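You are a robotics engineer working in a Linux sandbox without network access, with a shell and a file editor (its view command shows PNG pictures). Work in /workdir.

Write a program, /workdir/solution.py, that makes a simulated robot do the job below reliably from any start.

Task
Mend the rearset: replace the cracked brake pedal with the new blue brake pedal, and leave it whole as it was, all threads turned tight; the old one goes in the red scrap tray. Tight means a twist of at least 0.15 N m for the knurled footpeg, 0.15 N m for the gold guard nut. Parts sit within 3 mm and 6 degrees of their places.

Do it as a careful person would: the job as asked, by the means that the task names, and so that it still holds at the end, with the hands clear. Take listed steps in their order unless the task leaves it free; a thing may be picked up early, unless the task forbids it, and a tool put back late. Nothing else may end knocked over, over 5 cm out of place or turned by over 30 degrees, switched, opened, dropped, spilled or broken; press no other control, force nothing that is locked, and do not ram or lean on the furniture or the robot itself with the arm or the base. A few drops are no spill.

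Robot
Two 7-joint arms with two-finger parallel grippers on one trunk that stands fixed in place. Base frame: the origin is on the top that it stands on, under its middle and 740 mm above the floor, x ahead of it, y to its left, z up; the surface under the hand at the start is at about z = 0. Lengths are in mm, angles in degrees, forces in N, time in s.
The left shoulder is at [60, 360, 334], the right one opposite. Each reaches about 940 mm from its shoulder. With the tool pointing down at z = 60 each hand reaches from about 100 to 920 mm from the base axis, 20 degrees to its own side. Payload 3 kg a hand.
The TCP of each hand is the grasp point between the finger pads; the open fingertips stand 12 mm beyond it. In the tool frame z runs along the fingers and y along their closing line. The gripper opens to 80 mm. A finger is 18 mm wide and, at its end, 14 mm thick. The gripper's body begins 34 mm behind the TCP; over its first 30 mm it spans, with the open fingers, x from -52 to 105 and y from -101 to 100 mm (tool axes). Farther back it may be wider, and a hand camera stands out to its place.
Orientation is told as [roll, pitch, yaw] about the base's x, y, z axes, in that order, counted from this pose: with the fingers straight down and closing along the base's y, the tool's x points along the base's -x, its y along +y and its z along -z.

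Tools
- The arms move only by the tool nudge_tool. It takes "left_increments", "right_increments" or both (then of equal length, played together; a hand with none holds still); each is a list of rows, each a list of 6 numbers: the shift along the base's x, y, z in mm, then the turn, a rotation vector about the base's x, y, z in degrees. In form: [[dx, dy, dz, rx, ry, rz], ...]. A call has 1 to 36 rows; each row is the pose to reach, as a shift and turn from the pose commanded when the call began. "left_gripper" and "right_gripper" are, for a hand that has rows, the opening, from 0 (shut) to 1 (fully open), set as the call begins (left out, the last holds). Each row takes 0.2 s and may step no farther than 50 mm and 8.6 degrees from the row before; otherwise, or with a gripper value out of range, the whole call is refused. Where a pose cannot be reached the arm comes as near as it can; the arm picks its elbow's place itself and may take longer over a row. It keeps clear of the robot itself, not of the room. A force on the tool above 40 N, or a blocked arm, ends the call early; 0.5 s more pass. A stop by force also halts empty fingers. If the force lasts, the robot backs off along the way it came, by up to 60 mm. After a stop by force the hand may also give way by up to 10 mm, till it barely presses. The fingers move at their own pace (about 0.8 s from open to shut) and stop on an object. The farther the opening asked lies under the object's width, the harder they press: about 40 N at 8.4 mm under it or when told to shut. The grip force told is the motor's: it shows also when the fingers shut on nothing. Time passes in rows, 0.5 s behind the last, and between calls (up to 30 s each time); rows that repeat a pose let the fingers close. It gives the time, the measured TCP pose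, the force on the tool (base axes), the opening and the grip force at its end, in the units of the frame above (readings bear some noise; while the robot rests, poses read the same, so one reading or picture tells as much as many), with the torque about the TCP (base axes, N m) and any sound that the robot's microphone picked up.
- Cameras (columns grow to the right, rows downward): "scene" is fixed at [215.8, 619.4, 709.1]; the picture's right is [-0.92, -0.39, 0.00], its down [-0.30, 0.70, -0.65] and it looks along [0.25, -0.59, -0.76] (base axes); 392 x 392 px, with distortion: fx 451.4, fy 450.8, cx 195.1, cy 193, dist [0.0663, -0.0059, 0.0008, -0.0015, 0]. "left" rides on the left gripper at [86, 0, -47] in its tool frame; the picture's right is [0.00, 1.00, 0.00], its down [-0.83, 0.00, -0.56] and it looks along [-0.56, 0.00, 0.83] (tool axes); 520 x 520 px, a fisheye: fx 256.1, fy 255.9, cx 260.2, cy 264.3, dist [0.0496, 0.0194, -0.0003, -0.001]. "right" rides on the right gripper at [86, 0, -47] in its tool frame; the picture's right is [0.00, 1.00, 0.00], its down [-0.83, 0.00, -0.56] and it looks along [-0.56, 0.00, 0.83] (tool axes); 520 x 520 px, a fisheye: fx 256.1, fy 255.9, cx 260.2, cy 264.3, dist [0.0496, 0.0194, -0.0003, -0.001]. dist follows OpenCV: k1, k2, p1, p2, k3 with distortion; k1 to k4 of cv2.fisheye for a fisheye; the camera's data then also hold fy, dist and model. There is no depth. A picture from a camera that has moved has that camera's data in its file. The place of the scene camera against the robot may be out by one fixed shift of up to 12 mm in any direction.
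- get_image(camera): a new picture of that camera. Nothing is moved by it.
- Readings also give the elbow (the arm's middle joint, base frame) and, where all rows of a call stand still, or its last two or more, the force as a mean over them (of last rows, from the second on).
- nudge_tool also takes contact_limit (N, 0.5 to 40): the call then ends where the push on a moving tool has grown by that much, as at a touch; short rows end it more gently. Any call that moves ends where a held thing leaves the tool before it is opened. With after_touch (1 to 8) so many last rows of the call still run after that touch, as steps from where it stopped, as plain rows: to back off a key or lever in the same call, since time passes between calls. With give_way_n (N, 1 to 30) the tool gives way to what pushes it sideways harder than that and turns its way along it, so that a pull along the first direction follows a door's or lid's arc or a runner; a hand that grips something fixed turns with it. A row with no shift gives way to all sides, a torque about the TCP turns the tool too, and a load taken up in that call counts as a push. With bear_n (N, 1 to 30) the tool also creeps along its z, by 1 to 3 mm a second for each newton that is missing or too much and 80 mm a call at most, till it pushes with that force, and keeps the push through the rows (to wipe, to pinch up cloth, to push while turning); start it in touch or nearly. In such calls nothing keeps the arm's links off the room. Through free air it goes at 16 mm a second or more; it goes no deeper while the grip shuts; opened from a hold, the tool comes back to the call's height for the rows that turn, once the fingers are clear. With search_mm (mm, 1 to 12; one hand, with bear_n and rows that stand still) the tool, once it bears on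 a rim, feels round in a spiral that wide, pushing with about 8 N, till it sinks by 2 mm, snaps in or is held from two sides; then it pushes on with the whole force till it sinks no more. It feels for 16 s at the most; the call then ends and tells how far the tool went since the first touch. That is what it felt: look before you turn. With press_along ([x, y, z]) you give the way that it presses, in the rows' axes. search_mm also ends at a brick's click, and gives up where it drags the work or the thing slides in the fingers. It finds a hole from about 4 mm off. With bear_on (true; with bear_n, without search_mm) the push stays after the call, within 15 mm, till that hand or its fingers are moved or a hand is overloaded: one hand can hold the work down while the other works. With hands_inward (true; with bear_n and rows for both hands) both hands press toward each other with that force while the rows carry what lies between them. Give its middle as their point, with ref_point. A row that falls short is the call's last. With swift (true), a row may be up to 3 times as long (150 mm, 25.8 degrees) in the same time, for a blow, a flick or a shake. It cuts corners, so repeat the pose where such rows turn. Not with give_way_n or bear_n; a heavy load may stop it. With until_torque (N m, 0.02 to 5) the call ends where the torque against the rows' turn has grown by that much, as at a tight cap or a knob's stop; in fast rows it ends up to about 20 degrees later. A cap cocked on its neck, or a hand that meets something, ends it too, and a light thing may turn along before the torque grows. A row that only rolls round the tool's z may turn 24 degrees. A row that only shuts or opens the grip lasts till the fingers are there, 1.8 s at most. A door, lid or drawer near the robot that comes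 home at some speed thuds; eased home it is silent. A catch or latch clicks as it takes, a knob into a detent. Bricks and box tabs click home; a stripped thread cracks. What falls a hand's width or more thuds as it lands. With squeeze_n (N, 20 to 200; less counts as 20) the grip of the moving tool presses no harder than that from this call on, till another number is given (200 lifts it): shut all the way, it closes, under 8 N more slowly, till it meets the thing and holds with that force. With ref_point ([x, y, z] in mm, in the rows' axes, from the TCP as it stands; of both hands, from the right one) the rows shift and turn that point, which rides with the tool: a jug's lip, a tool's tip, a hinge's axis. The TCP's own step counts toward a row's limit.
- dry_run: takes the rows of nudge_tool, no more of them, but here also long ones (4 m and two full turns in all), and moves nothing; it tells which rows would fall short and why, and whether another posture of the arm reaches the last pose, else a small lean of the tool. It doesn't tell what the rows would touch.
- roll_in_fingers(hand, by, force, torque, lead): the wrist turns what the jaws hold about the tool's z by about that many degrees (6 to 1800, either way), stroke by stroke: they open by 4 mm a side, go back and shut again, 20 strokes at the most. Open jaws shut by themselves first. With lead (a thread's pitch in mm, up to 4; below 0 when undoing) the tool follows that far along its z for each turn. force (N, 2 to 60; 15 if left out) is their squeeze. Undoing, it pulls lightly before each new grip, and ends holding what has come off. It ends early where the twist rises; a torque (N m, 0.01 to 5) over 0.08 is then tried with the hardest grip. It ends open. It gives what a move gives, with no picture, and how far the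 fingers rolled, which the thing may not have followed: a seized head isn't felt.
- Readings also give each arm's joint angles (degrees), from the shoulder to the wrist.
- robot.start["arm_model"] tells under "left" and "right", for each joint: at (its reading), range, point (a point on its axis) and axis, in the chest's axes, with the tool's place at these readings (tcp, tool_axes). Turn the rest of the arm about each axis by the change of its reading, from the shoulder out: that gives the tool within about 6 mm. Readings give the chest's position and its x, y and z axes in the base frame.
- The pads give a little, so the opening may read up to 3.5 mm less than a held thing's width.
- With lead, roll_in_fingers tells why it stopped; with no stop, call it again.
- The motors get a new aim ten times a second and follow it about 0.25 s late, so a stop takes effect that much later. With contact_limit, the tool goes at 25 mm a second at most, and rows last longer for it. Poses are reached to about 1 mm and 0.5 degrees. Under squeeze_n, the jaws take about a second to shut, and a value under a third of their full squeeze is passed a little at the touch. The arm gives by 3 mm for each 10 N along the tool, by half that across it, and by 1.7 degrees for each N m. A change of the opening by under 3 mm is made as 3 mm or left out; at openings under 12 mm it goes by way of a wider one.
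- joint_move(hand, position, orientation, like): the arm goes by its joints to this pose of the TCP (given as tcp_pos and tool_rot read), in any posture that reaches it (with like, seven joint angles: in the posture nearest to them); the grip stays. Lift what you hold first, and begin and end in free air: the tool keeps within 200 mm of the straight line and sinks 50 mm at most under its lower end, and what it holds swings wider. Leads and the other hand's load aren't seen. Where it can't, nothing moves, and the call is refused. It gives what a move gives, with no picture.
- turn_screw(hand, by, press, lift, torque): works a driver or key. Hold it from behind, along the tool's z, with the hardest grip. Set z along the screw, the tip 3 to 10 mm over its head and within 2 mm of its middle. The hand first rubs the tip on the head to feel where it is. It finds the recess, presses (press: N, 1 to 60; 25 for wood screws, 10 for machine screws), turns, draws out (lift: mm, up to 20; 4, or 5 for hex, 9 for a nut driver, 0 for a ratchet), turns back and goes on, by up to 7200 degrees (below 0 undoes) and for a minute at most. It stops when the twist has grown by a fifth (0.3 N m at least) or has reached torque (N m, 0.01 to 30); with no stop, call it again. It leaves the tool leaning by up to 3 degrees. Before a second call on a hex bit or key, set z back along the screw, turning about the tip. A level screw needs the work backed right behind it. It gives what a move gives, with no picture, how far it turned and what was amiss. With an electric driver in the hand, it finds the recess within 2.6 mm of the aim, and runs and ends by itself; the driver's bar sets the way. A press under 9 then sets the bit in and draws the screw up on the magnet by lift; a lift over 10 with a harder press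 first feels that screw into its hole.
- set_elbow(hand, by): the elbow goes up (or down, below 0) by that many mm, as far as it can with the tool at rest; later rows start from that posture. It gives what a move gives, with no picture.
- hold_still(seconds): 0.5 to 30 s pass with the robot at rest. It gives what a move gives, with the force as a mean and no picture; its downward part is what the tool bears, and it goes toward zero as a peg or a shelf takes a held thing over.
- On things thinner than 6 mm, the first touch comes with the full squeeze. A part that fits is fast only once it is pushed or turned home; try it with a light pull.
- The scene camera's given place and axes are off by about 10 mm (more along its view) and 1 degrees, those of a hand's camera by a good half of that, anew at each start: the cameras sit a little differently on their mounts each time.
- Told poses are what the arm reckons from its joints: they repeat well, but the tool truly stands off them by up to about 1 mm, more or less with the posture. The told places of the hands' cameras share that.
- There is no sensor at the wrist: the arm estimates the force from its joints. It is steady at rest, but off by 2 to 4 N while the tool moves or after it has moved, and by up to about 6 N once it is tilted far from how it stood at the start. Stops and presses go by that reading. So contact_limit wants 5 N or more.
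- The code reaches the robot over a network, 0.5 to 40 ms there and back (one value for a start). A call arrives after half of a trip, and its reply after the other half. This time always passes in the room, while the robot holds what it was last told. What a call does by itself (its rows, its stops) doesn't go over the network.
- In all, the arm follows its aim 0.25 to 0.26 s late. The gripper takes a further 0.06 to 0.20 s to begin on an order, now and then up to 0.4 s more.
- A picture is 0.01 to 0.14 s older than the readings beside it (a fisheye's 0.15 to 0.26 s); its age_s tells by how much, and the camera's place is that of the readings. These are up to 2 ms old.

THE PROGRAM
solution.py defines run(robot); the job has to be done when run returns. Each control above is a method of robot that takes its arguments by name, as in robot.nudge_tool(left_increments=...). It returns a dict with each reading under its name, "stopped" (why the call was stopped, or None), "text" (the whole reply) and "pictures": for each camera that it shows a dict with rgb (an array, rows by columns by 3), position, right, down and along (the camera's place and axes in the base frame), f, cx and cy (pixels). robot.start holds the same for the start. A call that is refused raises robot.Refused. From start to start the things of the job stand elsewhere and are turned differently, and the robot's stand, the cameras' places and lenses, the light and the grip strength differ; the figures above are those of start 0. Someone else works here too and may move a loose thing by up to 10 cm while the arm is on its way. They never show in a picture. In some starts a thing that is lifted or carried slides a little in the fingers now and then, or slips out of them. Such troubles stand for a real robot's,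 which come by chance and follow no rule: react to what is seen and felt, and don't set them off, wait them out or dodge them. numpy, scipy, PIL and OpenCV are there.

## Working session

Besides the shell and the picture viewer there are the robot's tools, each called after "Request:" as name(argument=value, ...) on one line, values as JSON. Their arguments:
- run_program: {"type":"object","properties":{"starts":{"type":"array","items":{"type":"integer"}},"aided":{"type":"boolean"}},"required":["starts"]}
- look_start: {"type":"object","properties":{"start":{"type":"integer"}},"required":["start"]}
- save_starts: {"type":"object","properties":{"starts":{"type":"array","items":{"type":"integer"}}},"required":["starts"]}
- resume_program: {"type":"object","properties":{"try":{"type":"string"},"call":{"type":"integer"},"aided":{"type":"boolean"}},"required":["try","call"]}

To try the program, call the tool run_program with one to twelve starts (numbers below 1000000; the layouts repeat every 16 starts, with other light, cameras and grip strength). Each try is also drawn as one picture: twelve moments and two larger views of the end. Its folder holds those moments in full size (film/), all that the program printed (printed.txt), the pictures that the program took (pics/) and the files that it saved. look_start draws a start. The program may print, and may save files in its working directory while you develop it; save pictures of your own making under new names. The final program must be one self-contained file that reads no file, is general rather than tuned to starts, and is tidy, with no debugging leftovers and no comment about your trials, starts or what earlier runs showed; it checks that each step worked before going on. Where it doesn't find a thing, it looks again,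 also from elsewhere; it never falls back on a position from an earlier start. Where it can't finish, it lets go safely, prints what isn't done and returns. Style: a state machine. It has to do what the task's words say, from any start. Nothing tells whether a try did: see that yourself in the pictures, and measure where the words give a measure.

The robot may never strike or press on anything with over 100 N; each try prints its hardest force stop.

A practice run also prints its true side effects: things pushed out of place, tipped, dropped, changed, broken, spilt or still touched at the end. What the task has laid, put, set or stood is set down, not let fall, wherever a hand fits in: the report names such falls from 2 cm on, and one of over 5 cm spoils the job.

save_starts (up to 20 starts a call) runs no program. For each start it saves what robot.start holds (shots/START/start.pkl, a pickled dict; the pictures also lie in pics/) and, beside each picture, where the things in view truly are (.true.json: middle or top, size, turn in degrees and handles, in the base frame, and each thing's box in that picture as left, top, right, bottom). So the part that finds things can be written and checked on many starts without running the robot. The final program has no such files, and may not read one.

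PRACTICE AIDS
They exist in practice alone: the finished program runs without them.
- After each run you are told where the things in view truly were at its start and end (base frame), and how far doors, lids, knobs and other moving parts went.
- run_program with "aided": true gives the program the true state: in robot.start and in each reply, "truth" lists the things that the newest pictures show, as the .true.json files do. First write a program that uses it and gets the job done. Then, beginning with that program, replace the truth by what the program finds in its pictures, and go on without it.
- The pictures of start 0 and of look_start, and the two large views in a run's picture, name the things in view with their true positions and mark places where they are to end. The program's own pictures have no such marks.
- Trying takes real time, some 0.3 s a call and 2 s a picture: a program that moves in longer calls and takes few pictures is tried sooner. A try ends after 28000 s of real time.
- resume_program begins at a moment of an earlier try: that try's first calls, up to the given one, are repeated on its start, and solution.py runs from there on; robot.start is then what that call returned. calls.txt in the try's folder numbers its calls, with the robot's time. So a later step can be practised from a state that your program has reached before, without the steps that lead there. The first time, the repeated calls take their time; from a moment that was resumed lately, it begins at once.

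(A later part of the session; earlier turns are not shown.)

```bash
cd /workdir && wc -l src/*.py && cat src/f_job.py
```

```text
  169 src/a_geometry.py
  176 src/b_things.py
  218 src/c_vision.py
  188 src/d_arm.py
   61 src/e_bench.py
  570 src/f_job.py
 1382 total
# ---------------------------------------------------------------------------- the job

class State(enum.Enum):
    SURVEY = enum.auto()
    PLAN = enum.auto()
    SIGHT = enum.auto()
    GRASP = enum.auto()
    UNSCREW = enum.auto()
    LIFT = enum.auto()
    CARRY = enum.auto()
    LAY = enum.auto()
    MOUNT = enum.auto()
    TIGHTEN = enum.auto()
    RELEASE = enum.auto()
    VERIFY = enum.auto()
    INSPECT = enum.auto()
    SEARCH = enum.auto()
    RECOVER = enum.auto()
    GIVE_UP = enum.auto()
    DONE = enum.auto()


class Job:
    """The state machine. Each state is a method of the same name that returns the next state.

    An errand is a part and the place that it has to get to. PLAN starts each one; SEARCH and
    RECOVER lead back to PLAN after a mishap.
    """
    ATTEMPTS = 60
    ROOMY = 320  # the cost up to which a hold has room enough

    def __init__(self, robot):
        self.mishaps = Trouble, robot.Refused
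        self.arms = [Arm(robot, "right"), Arm(robot, "left")]
        self.footpeg = Footpeg("footpeg", Pose.at(z=47))
        self.nuts = [Nut(f"guard nut {i + 1}", Pose.at(x, y, 59)) for i, (x, y) in enumerate(STUDS)]
        self.old, self.new = Pedal("cracked pedal", "rust"), Pedal("blue pedal", "blue")
        kept = [self.footpeg, *self.nuts, Guard("heel guard", Pose.at(-64, 3, 54))]
        self.parts = kept + [self.old, self.new]
        self.errands = ([(part, "table") for part in kept] + [(self.old, "tray"), (self.new, "jig")]
                        + [(part, "jig") for part in reversed(kept)])
        self.jig = self.tray = self.bench = None
        self.arm = self.part = self.grip = self.goal = self.bound_for = self.target = None
        self.aside, self.attempts, self.failures = False, 0, []

    def run(self):
        state = State.SURVEY
        while state is not State.DONE:
            if state in (State.PLAN, State.RECOVER):
                self.attempts += 1
                state = state if self.attempts <= self.ATTEMPTS else State.GIVE_UP
            try:
                state = getattr(self, state.name.lower())()
            except self.mishaps as trouble:
                print(f"{state.name.lower()}: {trouble}")
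                state = State.RECOVER

    # ------------------------------------------------------------------------ getting about

    def lying_parts(self, without=None):
        return [part for part in self.parts if part is not without and part.place not in ("hand", "lost")]

    def bodies(self, without=None):
        return ([(ROBOT_BODY, Pose.at()), (JIG_BODY, self.jig), (TRAY_BODY, self.tray)]
                + [(part.body, part.pose) for part in self.lying_parts(without)])

    def take_arm(self, arm):
        for other in self.arms:
            if other is not arm:
                other.rest()
        self.arm = arm

    def hand_points(self, pose):
        """The underside of the working hand and of its load on the way to pose, in the hand frame."""
        points = [palm_points(max(pose, self.arm.pose, key=lambda hand: hand.tilt)), finger_points(self.arm.opening)]
        if self.part and self.part.place == "hand":
            points.append(self.grip.hand.inverse()(self.part.corners))
        return np.vstack(points)

    def travel(self, pose):
        """Up to the least height that clears all on the way, across, and down to pose.

        The hand turns as it goes, or at the start, at the end or above the jig, whichever lets it stay lowest.
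        """
        self.bench.set(self.bodies())
        arm, points, self.target = self.arm, self.hand_points(pose), pose
        start, end = arm.here, arm.aim(pose)
        stations = [[arm.aim(arm.within_reach(Pose.at(*point[:3], yaw=yaw))) for yaw in (start[5], end[5])]
                    for point in (start, end, self.jig([0, 20, 0]))]
        options = []
        for way in ([end], *([*turn, end] for turn in stations)):
            aims = [start, *arm.through(way, 15)]
            tight, roomy = (np.array([aim[2] + self.bench.rise_needed(Pose.at(*aim)(points), level) for aim in aims])
                            for level in (0, 1))
            height = max(roomy.max() + 10 + 10 * min(4, len(self.failures)), start[2], end[2])
            if (tight < [arm.ceiling(aim) for aim in aims]).all():
                options.append((height + 10 * len(way), [np.r_[aim[:2], height, aim[3:]] for aim in [start, *way]] + [end]))
        if not options:
            raise OutOfReach("there is no clear way")
        for aim in min(options, key=first)[1]:
            if np.linalg.norm(arm.capped(aim) - arm.here) > 2:
                arm.go(aim)

    def withdraw(self):
        """Lets go, and lifts the open fingers clear."""
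        arm = self.arm
        if arm.opening < self.grip.width + 8:
            arm.jaws(self.grip.width + JAW_ROOM)
        arm.go(arm.at_height(arm.here[2] + 45), step=15)

    def holding(self):
        return abs(self.arm.opening - self.grip.width) < 3.5

    def check_hold(self):
        if not self.holding():
            raise Trouble(f"the {self.part.name} has left the fingers")

    def stroke_start(self, rise, way):
        """The hand's pose for the next stroke, when the part stands this far up its thread."""
        part = self.part
        height = part.grips[0].hand.p[2] + np.clip(rise, part.hover, part.thread)
        return self.arm.stroke_start(self.seat(part, self.arm)([0, 0, height]), way)

    def turn(self, way, rise, most, **options):
        """Works the thread stroke by stroke, for so many turns at most. Returns what stopped it, and the turns made."""
        arm, part, turns = self.arm, self.part, 0
        for stroke in range(math.ceil(most * 360 / arm.STROKE)):
            if stroke or not self.holding():
                arm.wind_back(self.stroke_start(rise - way * turns * part.pitch, way))
            stop, turned = arm.roll(way * min(arm.STROKE, most * 360), part.pitch, **options)
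            turns += turned
            if "nothing" in stop:
                part.place = "lost"
            if stop:
                return stop, turns
        return "", turns

    # ------------------------------------------------------------------------ planning

    def leave_unfinished(self):
        """Notes that the part is on the jig, but due to be taken off again."""
        self.part.place, self.part.pose = "jig", self.seat(self.part, self.arm)
        self.errands.insert(0, (self.part, "table"))

    @staticmethod
    def seat(part, arm):
        return arm.jig * part.seat

    def ease(self, part, place, arm, grip, hand):
        """The cost of holding part at place with the hand at this pose; infinite where that can't be."""
        cost = 150 * sum(other is arm and np.linalg.norm(pose.p[:2] - hand.p[:2]) < 50
                         and abs(wrap(pose.yaw - hand.yaw)) < 30 for other, pose in self.failures)
        if part.pitch and place == "jig":
            hand = arm.twisted(hand.p, 0)
            cost += 4 * max(0, 420 - arm.polar(hand.p)[0])
        cost += arm.strain(hand)
        if cost == math.inf:
            return cost
        palm = self.bench.squeeze(hand(palm_points(hand)))
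        if place in ("jig", "tray"):
            return cost if palm < math.inf else palm
        return cost + palm + min(300, self.bench.squeeze(hand(grip.fingers)))

    def spots(self, part, stance, near):
        """Costs and poses on bare table for part, cheapest first: near, but out of the way of what is to come."""
        x, y = np.meshgrid(self.bench.XS[::4], self.bench.YS[::4])
        places = np.c_[x.ravel(), y.ravel()]
        places = places[(self.bench.room[self.bench.cells(places)] > 30) & (places[:, 0] > 150)]
        cost = np.linalg.norm(places - near[:2], axis=1)
        busy = [(np.zeros(2), 230), (self.jig.p, part.gap), *((arm.shoulder, 300) for arm in self.arms)]
        busy += [(self.tray([0, y, 0]), part.gap) for y in (-40, 40)]
        busy += [(other.pose(grip.hand.p), max(part.gap, other.gap)) for other in self.lying_parts(part)
                 if other.place == "table" for grip in [other.grips[0], *other.spare_grips[:1]]]
        for point, gap in busy:
            cost += 4 * np.maximum(0, gap - np.linalg.norm(places - point[:2], axis=1))
        stances = headings(stance, 15)
        for i in np.argsort(cost):
            for pose in (turned.shifted(*places[i]) for turned in stances):
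                if self.bench.room[self.bench.cells(pose(part.corners))].min() > 22:
                    yield cost[i], pose

    def goals(self, part, place, arm, grip, hand):
        if place == "table":
            return self.spots(part, grip.stance, hand.p)
        if place == "tray":
            return [(abs(x), self.tray * Pose.at(x, 0, TRAY_FLOOR, yaw=yaw) * Pose.at(-38.5, 4))
                    for x in (0, -15, 15) for yaw in (90, -90)]
        seat = self.seat(part, arm)
        return [(0, Pose.at(*seat.p, yaw=arm.stroke_start(seat.p, 1).yaw - grip.hand.yaw) if part.pitch else seat)]

    def goal_for(self, part, place, arm, grip, hand, onward=None):
        """The cost and the pose at place to which this hold best brings part.

        For a stopover, onward is the place that has to be open from there, and the most that the hold for it may cost.
        """
        best = math.inf, None
        for cost, goal in self.goals(part, place, arm, grip, hand):
            if cost >= best[0]:
                break
            end = goal * grip.hand
            cost += self.ease(part, place, arm, grip, end) + 0.15 * abs(arm.twist(end) - arm.twist(hand))
            if cost < best[0] and (not onward or self.hold_for(part, goal, "table", *onward)):
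                best = cost, goal
        return best

    def hold_for(self, part, pose, origin, place, limit, stopover=False):
        """The arm and grip that best bring part from pose to place, or to a stopover on its way; None if none can."""
        grips, spare_grips = part.grips_at(pose)
        holds = []
        for arm, grip in itertools.product(self.arms, [*grips, *spare_grips] if stopover else grips):
            hand = pose * grip.hand
            change = 0.1 * abs(wrap(hand.yaw - arm.here[5])) if arm is self.arm else 60
            holds.append((self.ease(part, origin, arm, grip, hand) + grip.cost + change, arm, grip, hand))
        place, onward = ("table", (place, limit / 2)) if stopover else (place, None)
        least, best = math.inf, None
        for cost, arm, grip, hand in sorted(holds, key=first):
            if cost >= min(limit, least) or (best and place == "table"):
                break
            cost += self.goal_for(part, place, arm, grip, hand, onward)[0]
            if cost < least:
                least, best = cost, (arm, grip)
        return best

    # ------------------------------------------------------------------------ finding

    def look_from(self, pose):
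        """A picture from pose, or from as near to it as the hand safely gets."""
        pose = self.arm.within_reach(pose)
        self.bench.set(self.bodies())
        with contextlib.suppress(OutOfReach):
            self.travel(pose.shifted(z=max(0, self.bench.rise_needed(pose(self.hand_points(pose))) + 10)))
        return self.arm.look()

    def look_down_on(self, point):
        return self.look_from(Pose.at(*point[:2], 270, yaw=self.arm.here[5]) * Pose.at(40))

    def overviews(self, arms):
        """Pictures of the whole table from high up, taken as they are asked for; each attempt has its own viewpoints."""
        off = 20 * (self.attempts % 3)
        for arm, (x, y, z, yaw) in itertools.product(arms, ((300, 0, 330, 0), (345, -245, 310, -45), (330, 50, 310, -180))):
            self.take_arm(arm)
            aim = arm.aim(arm.within_reach(Pose.at(x + off, (y + off) * arm.side, z, yaw=yaw * arm.side)))
            height = max(z, arm.here[2])
            arm.go(arm.at_height(height))
            arm.go(np.r_[aim[:2], height, aim[3:]])
            arm.go(aim)
            yield arm.look()

    def single_out(self, part, view):
        """The view without the other parts, some of which have the same colour."""
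        for other in self.lying_parts(without=part):
            view.ignore(other.shape, other.pose)
        return view

    @staticmethod
    def find_anywhere(name, shape, views):
        for view in views:
            pose = find(view, shape, headings(), (290, 0), 420, cell=3.5)
            if pose:
                return pose
        raise Trouble(f"the {name} is not to be seen")

    def find_tray(self):
        arm = self.arm
        self.tray = self.find_anywhere("tray", TRAY, itertools.chain([self.look_down_on(self.tray.p)], self.overviews([arm])))

    def in_tray(self, part, pose):
        corners = self.tray.inverse()(pose(part.corners))
        return (np.abs(corners[:, :2]) < [72, 112]).all() and corners[:, 2].min() < TRAY_FLOOR + 6

    def locate(self, part, hand):
        """The pose of part, which should stand on the table under hand, from close by; None if it isn't there."""
        view = self.look_from(Pose.at(*hand.p[:2], part.height + 55, yaw=hand.yaw) * Pose.at(45))
        stances = [Pose.at(yaw=part.pose.yaw)] if part.pitch else headings()
        return find(self.single_out(part, view), part.shape, stances, part.pose.p, 35, part.cell)

    def out_of_place(self, parts):
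        """Those of the parts that a look at the jig doesn't show in their seats."""
        view = self.look_from(self.arm.twisted(self.jig([0, 10, 180]), 0) * Pose.at(20))
        amiss = []
        for part in parts:
            seat = self.seat(part, self.arm)
            pose, agreement = fit([view], part.shape, seat, LEVEL[:2], reaches=(4, 2, 2))
            if agreement < 0.15 or np.linalg.norm(pose.p - seat.p) > 3:
                amiss.append(part)
        return amiss

    def clues(self, part):
        """Poses that part may have: where it was last, then what looks most like it in one wide view after another."""
        def untried(points):
            apart = np.linalg.norm(points[..., None, :] - np.array([pose.p[:2] for pose in tried]), axis=-1)
            return (apart.min(-1) > 40) & (self.bench.clutter[self.bench.cells(points)] < 30)

        tried = [part.pose]
        yield part.pose
        arms = sorted(self.arms, key=lambda arm: arm is not self.arm)
        for view in itertools.chain([self.look_down_on(part.pose.p)], self.overviews(arms)):
            self.single_out(part, view)
            score, pose = max((match([view], shape, stances, (290, 0), 420, 2.5, untried)
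                               for shape, stances in part.rests), key=first)
            if score > 0.3:
                tried.append(pose)
                yield pose

    def examine(self, part, clue):
        """Looks at a clue from two sides. Returns the pose of part, or None."""
        point = clue(part.corners.mean(0))
        above = Pose.at(*point)
        self.take_arm(min(self.arms, key=lambda arm: np.linalg.norm(arm.within_reach(above).p - point)
                          + 40 * (arm is not self.arm)))
        self.bench.set(self.bodies())
        point[2] = self.bench.padded[-1][self.bench.cells(point)] + part.height + 65
        views = [self.single_out(part, self.look_from(self.arm.twisted(point, twist) * Pose.at(30)))
                 for twist in sorted((-55, 55), key=lambda twist: abs(twist - self.arm.twist(self.arm.pose)))]
        return recognise(views, part, clue.p, self.bench)

    def place_of(self, part, pose):
        off = self.seat(part, self.arm).inverse() * pose
        if (np.linalg.norm(off.p[:2]) < 3 and abs(off.p[2]) < part.thread + 4 and off.tilt < 8
                and (part.pitch or abs(off.yaw) < 6)):
            return "jig"
        if part is self.old and self.in_tray(part, pose):
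            return "tray"
        return "table" if pose.tilt < 4 and abs(pose.p[2]) < 2 else "astray"

    # ------------------------------------------------------------------------ states

    def survey(self):
        """Calibrates each hand's camera on the jig, finds the things and maps the table."""
        for arm in self.arms:
            arm.go(arm.at_height(arm.HIGH))
        views = []
        for arm in self.arms:
            arm.mount = Pose.at()
            own = list(self.overviews([arm]))
            _, rough = max((match([view], [PLATE] + FITTED_NUTS, headings(step=5), (260, 0), 260, cell=4)
                            for view in own), key=first)
            arm.mount, self.jig, _ = calibrate(own, arm.mount, rough)
            for part in self.parts:
                part.pose = self.jig * part.seat
            self.tray = self.find_anywhere("tray", TRAY, own + views)
            self.new.pose, self.new.place = self.find_anywhere("blue pedal", self.new.shape, own + views), "table"
            self.bench = Bench(own + views, self.bodies())
            for twist, ahead in ((-135, 20), (-45, 45), (45, 0), (135, 30))[::arm.side]:
                own.append(self.look_from(arm.twisted(self.jig([-15, 22, 160]), twist) * Pose.at(ahead)))
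            arm.mount, arm.jig, agreement = calibrate(own, arm.mount, self.jig)
            if agreement < 0.5:
                raise Trouble(f"the {arm.name} camera's pictures don't fit the jig")
            views += own
        self.jig = self.arm.jig
        self.bench = Bench(views, self.bodies())
        return State.PLAN

    def plan(self):
        """Picks the next errand, and the arm and grip for it: a roomy hold if there is one, by a stopover if need be."""
        while self.errands and self.errands[0][0].place == self.errands[0][1]:
            self.errands.pop(0)
        if not self.errands:
            return State.INSPECT
        part, place = self.errands[0]
        if part.place == "lost":
            self.part = part
            return State.SEARCH
        self.bench.set(self.bodies(without=part))
        for limit, self.aside in itertools.product((self.ROOMY, math.inf), (False, True)):
            hold = self.hold_for(part, part.pose, part.place, place, limit, self.aside)
            if hold:
                self.part, (arm, self.grip) = part, hold
                self.take_arm(arm)
                arm.untangle()
                return State.SIGHT
        raise Trouble(f"no hand can bring the {part.name} to the {place}")

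    def sight(self):
        """Looks at the loose things of the errand just before they are needed, as they may have been moved."""
        part, place = self.errands[0]
        if place == "tray":
            self.find_tray()
        if part.place != "table":
            return State.GRASP
        pose = self.locate(part, part.pose * self.grip.hand)
        if not pose:
            return State.SEARCH
        change, part.pose = part.pose.inverse() * pose, pose
        return State.PLAN if np.linalg.norm(change.p) > 8 or abs(change.yaw) > 8 else State.GRASP

    def grasp(self):
        arm, part, grip = self.arm, self.part, self.grip
        threaded = part.pitch and part.place == "jig"
        if part.place == "jig":
            part.pose = self.seat(part, arm)
        hand = self.stroke_start(0, -1) if threaded else part.pose * grip.hand
        arm.jaws(grip.width + (TURNING_ROOM if threaded else JAW_ROOM))
        self.travel(hand.shifted(z=40))
        if arm.lower(hand, 8, 0, limit=9) and arm.here[2] > hand.p[2] + 4:
            raise Trouble(f"the fingers met something above the {part.name}")
        met = part.pose.inverse() * arm.pose
        arm.jaws(0)
        if not self.holding():
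            part.place = "lost"
            raise Trouble(f"the jaws shut to {arm.opening} mm on the {part.name}")
        if part.pose.tilt < 30:
            self.grip = Grip(part.settled(grip.hand, met), grip.width)
        return State.UNSCREW if threaded else State.LIFT

    def unscrew(self):
        arm, part = self.arm, self.part
        lead = part.pitch * arm.STROKE / 360
        for rise in np.arange(lead, part.thread + 4 * part.pitch, lead):
            self.check_hold()
            height = arm.here[2] - part.seat.p[2]
            if arm.undo():
                self.grip = Grip(Pose.at(z=height - part.thread + lead / 2), self.grip.width)
                return State.LIFT
            arm.jaws(self.grip.width + TURNING_ROOM)
            arm.wind_back(self.stroke_start(rise, -1))
            arm.jaws(0)
        raise Trouble(f"the {part.name} doesn't come off")

    def lift(self):
        arm, part, start = self.arm, self.part, self.arm.here
        clear = arm.at_height(max(start[2] + 12, self.grip.hand.p[2] + 75 if part.place == "jig" else 0))
        origin, part.place = part.place, "hand"
        stuck = all(arm.feel(clear, 4, limit=15) for _ in range(2))
        self.check_hold()
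        if stuck:
            arm.feel(start, 2, limit=35)
            part.place = origin
            raise Trouble(f"the {part.name} is stuck")
        return State.CARRY

    def carry(self):
        """Brings the part over its place, or over a spot on the table where it is to be set aside."""
        arm, part, place = self.arm, self.part, self.errands[0][1]
        self.bench.set(self.bodies())
        choices = [(place, None), ("table", (place, self.ROOMY / 2)), ("table", (place, math.inf)), ("table", None)]
        for self.bound_for, onward in choices[self.aside:]:
            _, self.goal = self.goal_for(part, self.bound_for, arm, self.grip, arm.pose, onward)
            if self.goal:
                break
        else:
            raise Trouble(f"there is no place for the {part.name}")
        above = part.entry + 22 - self.goal.p[2] if self.bound_for == "jig" else 32
        self.travel((self.goal * self.grip.hand).shifted(z=above))
        self.check_hold()
        return State.MOUNT if self.bound_for == "jig" else State.LAY

    def lay(self):
        """Sets the part down by touch; one that hangs askew in the fingers is pressed flat."""
        arm, part, hand = self.arm, self.part, self.goal * self.grip.hand
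        touched = arm.lower(hand, 6, 10)
        if arm.here[2] > hand.p[2] + 3:
            arm.feel(arm.aim(hand), 1.0, limit=10)
        self.check_hold()
        if not touched or (arm.here[2] > hand.p[2] + 12 and not self.aside):
            raise Trouble(f"the {part.name} doesn't come down on the {self.bound_for}")
        return State.RELEASE

    def mount(self):
        """Lowers the part over its studs until it bears on its seat or on its thread.

        A threaded part that stops short has missed its stud or slid down in the fingers; feeling sideways tells which.
        """
        arm, part = self.arm, self.part
        depth = part.entry - self.goal.p[2] - part.thread
        for x, y, yaw in part.probes:
            hand = self.goal * Pose.at(x, y, part.thread, yaw=yaw) * self.grip.hand
            touched = arm.lower(hand, depth + 4, 4)
            if not part.pitch and 1.5 < arm.here[2] - hand.p[2] < 10:
                arm.feel(arm.at_height(hand.p[2] - 4), 1.0, limit=12)
            self.check_hold()
            if touched and (arm.here[2] < hand.p[2] + 2.5 or (part.pitch and arm.feel_for_hole())):
                return State.TIGHTEN if part.pitch else State.RELEASE
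            if arm.feel(arm.at_height(hand.p[2] + depth + 22), 2, limit=20) and self.holding():
                self.leave_unfinished()
                raise Trouble(f"the {part.name} is caught on its stud")
        raise Trouble(f"the {part.name} doesn't go over its stud")

    def tighten(self):
        """Turns the part home; where the fingers only slip round it there, they back it off and take a new run."""
        part = self.part
        self.leave_unfinished()
        stop, turns = self.turn(1, part.thread, part.thread / part.pitch + 1, torque=part.torque)
        for torque in (part.torque, part.torque - 0.02, part.torque - 0.04):
            stop = stop or self.turn(-1, 0, 0.35)[0] or self.turn(1, 0, 1, torque=torque)[0]
        if "torque asked" not in stop or turns < part.thread / part.pitch - 1.5:
            raise Trouble(f"the {part.name} is not tight after {turns:.1f} turns. {stop}")
        self.errands.pop(0)
        return State.RELEASE

    def release(self):
        part = self.part
        part.place = self.bound_for
        part.pose = self.seat(part, self.arm) if part.place == "jig" else self.goal
        self.withdraw()
        return State.VERIFY if part is self.new or part.place != "jig" else State.PLAN

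    def verify(self):
        """Checks that the part has come to lie where it should."""
        part = self.part
        if part.place == "jig":
            return State.SEARCH if self.out_of_place([part]) else State.PLAN
        if part.place == "tray":
            self.find_tray()
            return State.PLAN if self.in_tray(part, part.pose) else State.SEARCH
        pose = part.pose.tilt < 1 and self.locate(part, Pose.at(*part.pose.p, yaw=self.arm.here[5]))
        if not pose:
            return State.SEARCH
        part.pose = pose
        return State.PLAN

    def inspect(self):
        """A last look at the rearset; then the hands go clear."""
        for part in self.out_of_place([self.new, self.footpeg, *self.nuts]):
            print(f"The {part.name} is not to be seen in its place.")
        self.arm.rest()
        return State.DONE

    def search(self):
        """Finds a part that isn't where it was. One that doesn't stand properly is first put on the table."""
        part = self.part
        part.place = "lost"
        for clue in self.clues(part):
            pose = self.examine(part, clue)
            if pose:
                part.place = self.place_of(part, pose)
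                part.pose = Pose.at(*pose.p[:2], yaw=pose.yaw) if part.place == "table" else pose
                if part.place == "astray" or (part.place == "jig" and part.pitch):
                    self.errands.insert(0, (part, "table"))
                return State.PLAN
        raise Trouble(f"the {part.name} is not to be seen")

    def recover(self):
        """Sets aside what is still held, so as to take it anew; else gets the hand clear."""
        arm, part = self.arm, self.part
        if not part:
            return State.SURVEY
        if part.place == "hand":
            arm.jaws(0)
        if part.place == "hand" and not self.holding():
            below = arm.pose * self.grip.hand.inverse()
            part.place, part.pose = "lost", Pose.at(*below.p[:2], yaw=below.yaw)
        else:
            self.failures.append((arm, self.target))
        if part.place == "hand":
            self.aside = True
            return State.CARRY
        with contextlib.suppress(*self.mishaps):
            self.withdraw()
        return State.SEARCH if part.place == "astray" else State.PLAN

    def give_up(self):
        """Sets down what is held, gets the hands clear and tells what is left to do."""
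        if self.part and self.part.place == "hand" and self.holding():
            self.aside = True
            with contextlib.suppress(*self.mishaps):
                self.carry()
            with contextlib.suppress(*self.mishaps):
                self.arm.feel(self.arm.at_height(0), 1.5)
                self.withdraw()
        for arm in self.arms:
            with contextlib.suppress(*self.mishaps):
                arm.jaws(45)
                arm.rest()
        print("Not done:", ", ".join(f"{part.name} to the {place}" for part, place in self.errands) or "the last look")
        return State.DONE


def run(robot):
    Job(robot).run()
```

```bash
cd /workdir && cat src/d_arm.py
```

```text
# ---------------------------------------------------------------------------- moving

class Arm:
    """One arm with its gripper and camera.

    here and all aims are (x, y, z, roll, pitch, yaw), with a yaw that runs on past half a
    turn as the wrist does. Twist is the yaw counted from the middle of the wrist's range.
    """
    NEAR, FAR, KEEP_OFF, HIGH = 328.0, 770.0, 215.0, 430.0
    TWIST, STROKE = 145.0, 220.0
    PULL = 6.0  # by how much the hand draws at a part to see whether it is off its thread

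    def __init__(self, robot, name):
        self.robot, self.name, self.side = robot, name, 1 if name == "left" else -1
        self.shoulder, self.other_shoulder = np.array([[60.0, 360.0 * self.side], [60.0, -360.0 * self.side]])
        self.mount, self.jig, self.resting, self.pace = Pose.at(), None, False, 40.0
        self.here = self.opening = self.joints = None
        self.read(robot.start)

    def read(self, reply):
        position, angles = reply[f"{self.name}_tcp_pos"], reply[f"{self.name}_tool_rot"]
        self.joints, self.opening = reply[f"{self.name}_joint angles"], reply[f"{self.name}_opening"]
        rough = self.polar(position)[1] + self.side * self.joints[6]
        self.here = np.r_[position, angles[:2], rough + wrap(angles[2] - rough)]
        return reply

    @property
    def pose(self):
        return Pose.at(*self.here)

    def polar(self, point):
        x, y = point[0] - self.shoulder[0], point[1] - self.shoulder[1]
        return math.hypot(x, y), math.degrees(math.atan2(y, x))

    def apart(self, point):
        return np.linalg.norm(point[:2] - self.other_shoulder)

    def mid_yaw(self, point):
        return self.polar(point)[1] - 45 * self.side

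    def twist(self, pose):
        return wrap(pose.yaw - self.mid_yaw(pose.p))

    def twisted(self, point, twist):
        """The pose of an upright hand at point."""
        return Pose.at(*point, yaw=self.mid_yaw(point) + twist)

    def aim(self, pose):
        return np.r_[pose.p, pose.angles[:2], self.mid_yaw(pose.p) + self.twist(pose)]

    def strain(self, pose):
        """How hard pose is to reach: 0 with ease, infinite where it can't be."""
        wrist = pose([0, 0, 200])
        radius, twist = self.polar(wrist)[0], abs(self.twist(pose))
        apart = min(self.apart(wrist), self.apart(pose.p) + 85)
        if not self.NEAR <= radius <= self.FAR or twist > self.TWIST or apart < self.KEEP_OFF:
            return math.inf
        pointing_back = max(0, radius - self.polar(pose.p)[0])
        return 4 * max(0, 360 - radius, radius - 720, 270 - apart) + max(0, twist - 100) + pointing_back

    def ceiling(self, point):
        """How high the hand gets above point before the arm is stretched or meets the other shoulder."""
        stretched = 89 + math.sqrt(max(0, 805 ** 2 - self.polar(point)[0] ** 2))
        return min(self.HIGH, max(250, stretched), 180 + 4 * max(0, self.apart(point) - 270))

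    def capped(self, aim):
        return np.r_[aim[:2], min(aim[2], self.ceiling(aim)), aim[3:]]

    def within_reach(self, pose):
        """The nearest pose that an upright hand can take."""
        place = pose.p[:2]
        for centre, near, far in ((self.other_shoulder, self.KEEP_OFF + 10, 2000), (self.shoulder, self.NEAR + 5, self.FAR)):
            radius = np.linalg.norm(place - centre)
            place = centre + (place - centre) * np.clip(radius, near, far) / radius
        return self.twisted([*place, pose.p[2]], np.clip(self.twist(pose), -self.TWIST, self.TWIST))

    def route(self, start, end, step=40.0, turn=7.5):
        """Aims from start to end, on an arc round the shoulder."""
        a, b = np.r_[self.polar(start), start[2:]], np.r_[self.polar(end), end[2:]]
        length = math.hypot(b[0] - a[0], math.radians(b[1] - a[1]) * max(a[0], b[0]), b[2] - a[2])
        count = max(1, math.ceil(length / step), math.ceil(np.linalg.norm(b[3:] - a[3:]) / turn))
        aims = np.linspace(a, b, count + 1)[1:]
        bearing = np.radians(aims[:, 1])
        aims[:, :2] = self.shoulder + aims[:, :1] * np.c_[np.cos(bearing), np.sin(bearing)]
        return aims

    def through(self, stations, step):
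        return np.vstack([self.route(a, b, step) for a, b in zip([self.here, *stations], stations)])

    def rows(self, aims):
        """Rows count from the measured pose, so each call also takes out the error left by the last."""
        origin, poses = self.pose, [Pose.at(*aim) for aim in aims]
        return {f"{self.name}_increments": [
            np.r_[pose.p - origin.p, Rotation.from_matrix(pose.R @ origin.R.T).as_rotvec(degrees=True)].tolist()
            for pose in poses]}

    def play(self, aims, **options):
        self.resting = False
        return self.read(self.robot.nudge_tool(**self.rows(aims), **options))["stopped"]

    def play_freely(self, aims):
        """An arm that has once run into something goes slowly from then on."""
        stop = self.play([*aims, aims[-1]])
        if stop:
            self.pace = 10.0 if "force" in stop else self.pace
            raise Trouble(f"the {self.name} arm {stop.split(';')[0]}")
        if np.linalg.norm(self.here - aims[-1]) > 15:
            raise OutOfReach(f"the {self.name} arm can't reach its aim")

    def go(self, aim, step=math.inf):
        """A level or upright move through free air, kept under the arm's ceiling."""
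        step = min(step, self.pace)
        for _ in range(3):
            level = self.route(self.at_height(aim[2]), aim, step)
            aims = self.through([self.capped(each) for each in level], step + 2)
            for row in range(0, len(aims), 22):
                self.play_freely(aims[row:row + 22])
            if np.linalg.norm(self.here - aims[-1]) < 2.5:
                return
        raise OutOfReach(f"the {self.name} arm falls short of its aim")

    def at_height(self, z):
        return np.r_[self.here[:2], z, self.here[3:]]

    def feel(self, aim, step, limit=6.0):
        """A slow move that ends at a touch. Tells whether there was one."""
        return bool(self.play(self.route(self.here, aim, max(step, abs(aim[2] - self.here[2]) / 33)),
                              contact_limit=limit))

    def lower(self, pose, near, beyond, limit=6.0):
        """Feels its way down: briskly to near above pose, then slowly to beyond under it."""
        return (self.feel(self.aim(pose.shifted(z=near)), 4.0, limit=9.0)
                or self.feel(self.aim(pose.shifted(z=-beyond)), 1.1, limit))

    def feel_for_hole(self):
        """Circles with a light push. Tells whether what is held now sits over a stud."""
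        return "held from two sides" in (self.play([self.here] * 5, bear_n=14, search_mm=4) or "")

    def jaws(self, opening):
        if abs(opening - self.opening) > 1.5:
            self.play([self.here], squeeze_n=200, **{f"{self.name}_gripper": min(1.0, opening / 80)})

    def stroke_start(self, point, way):
        """Where a stroke begins that does a thread up (way 1) or undoes it (-1)."""
        return self.twisted(point, way * self.STROKE / 2)

    def wind_back(self, pose):
        aim = self.aim(pose)
        self.play_freely(self.route(self.here, np.r_[self.here[:5], aim[5]], turn=16))
        self.go(aim)

    def undo(self):
        """Undoes what is held by one stroke, then draws at it. Tells whether it came up."""
        start, end = self.here, self.here + [0, 0, 0, 0, 0, self.STROKE]
        drawn = [end + [0, 0, share * self.PULL, 0, 0, 0] for share in (0, 0.5, 1, 1)]
        self.play_freely([*self.route(start, end, turn=12), *drawn])
        return self.here[2] > start[2] + 0.6 * self.PULL

    def roll(self, angle, pitch, **options):
        """Rolls what is between the jaws through one stroke. Returns why it stopped, and the turns made."""
        reply = self.read(self.robot.roll_in_fingers(hand=self.name, by=angle, force=35,
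                                                     lead=math.copysign(pitch, angle), **options))
        return reply["stopped"] or "", abs(reply.get("fingers rolled", 0)) / 360

    def pause(self, seconds=0.5):
        self.read(self.robot.hold_still(seconds=seconds))

    def look(self):
        self.pause()
        return View(self.robot.get_image(camera=self.name)["pictures"][self.name], self.mount)

    def untangle(self):
        """Brings the arm back to its usual posture, should the upper arm have rolled over."""
        if abs(self.joints[2]) > 95:
            self.rest()
            bearing = self.polar(self.here)[1]
            like = [-self.side * bearing, -15, 0, 120, 0, 75, self.side * (self.here[5] - bearing)]
            self.read(self.robot.joint_move(hand=self.name, position=self.here[:3].tolist(),
                                            orientation=[0, 0, wrap(self.here[5])], like=like))

    def rest(self):
        """Up, and out to the arm's own side."""
        if not self.resting:
            self.go(self.at_height(self.HIGH))
            self.go(self.aim(Pose.at(430, 620 * self.side, self.HIGH, yaw=35 * self.side)))
            self.resting = True
```

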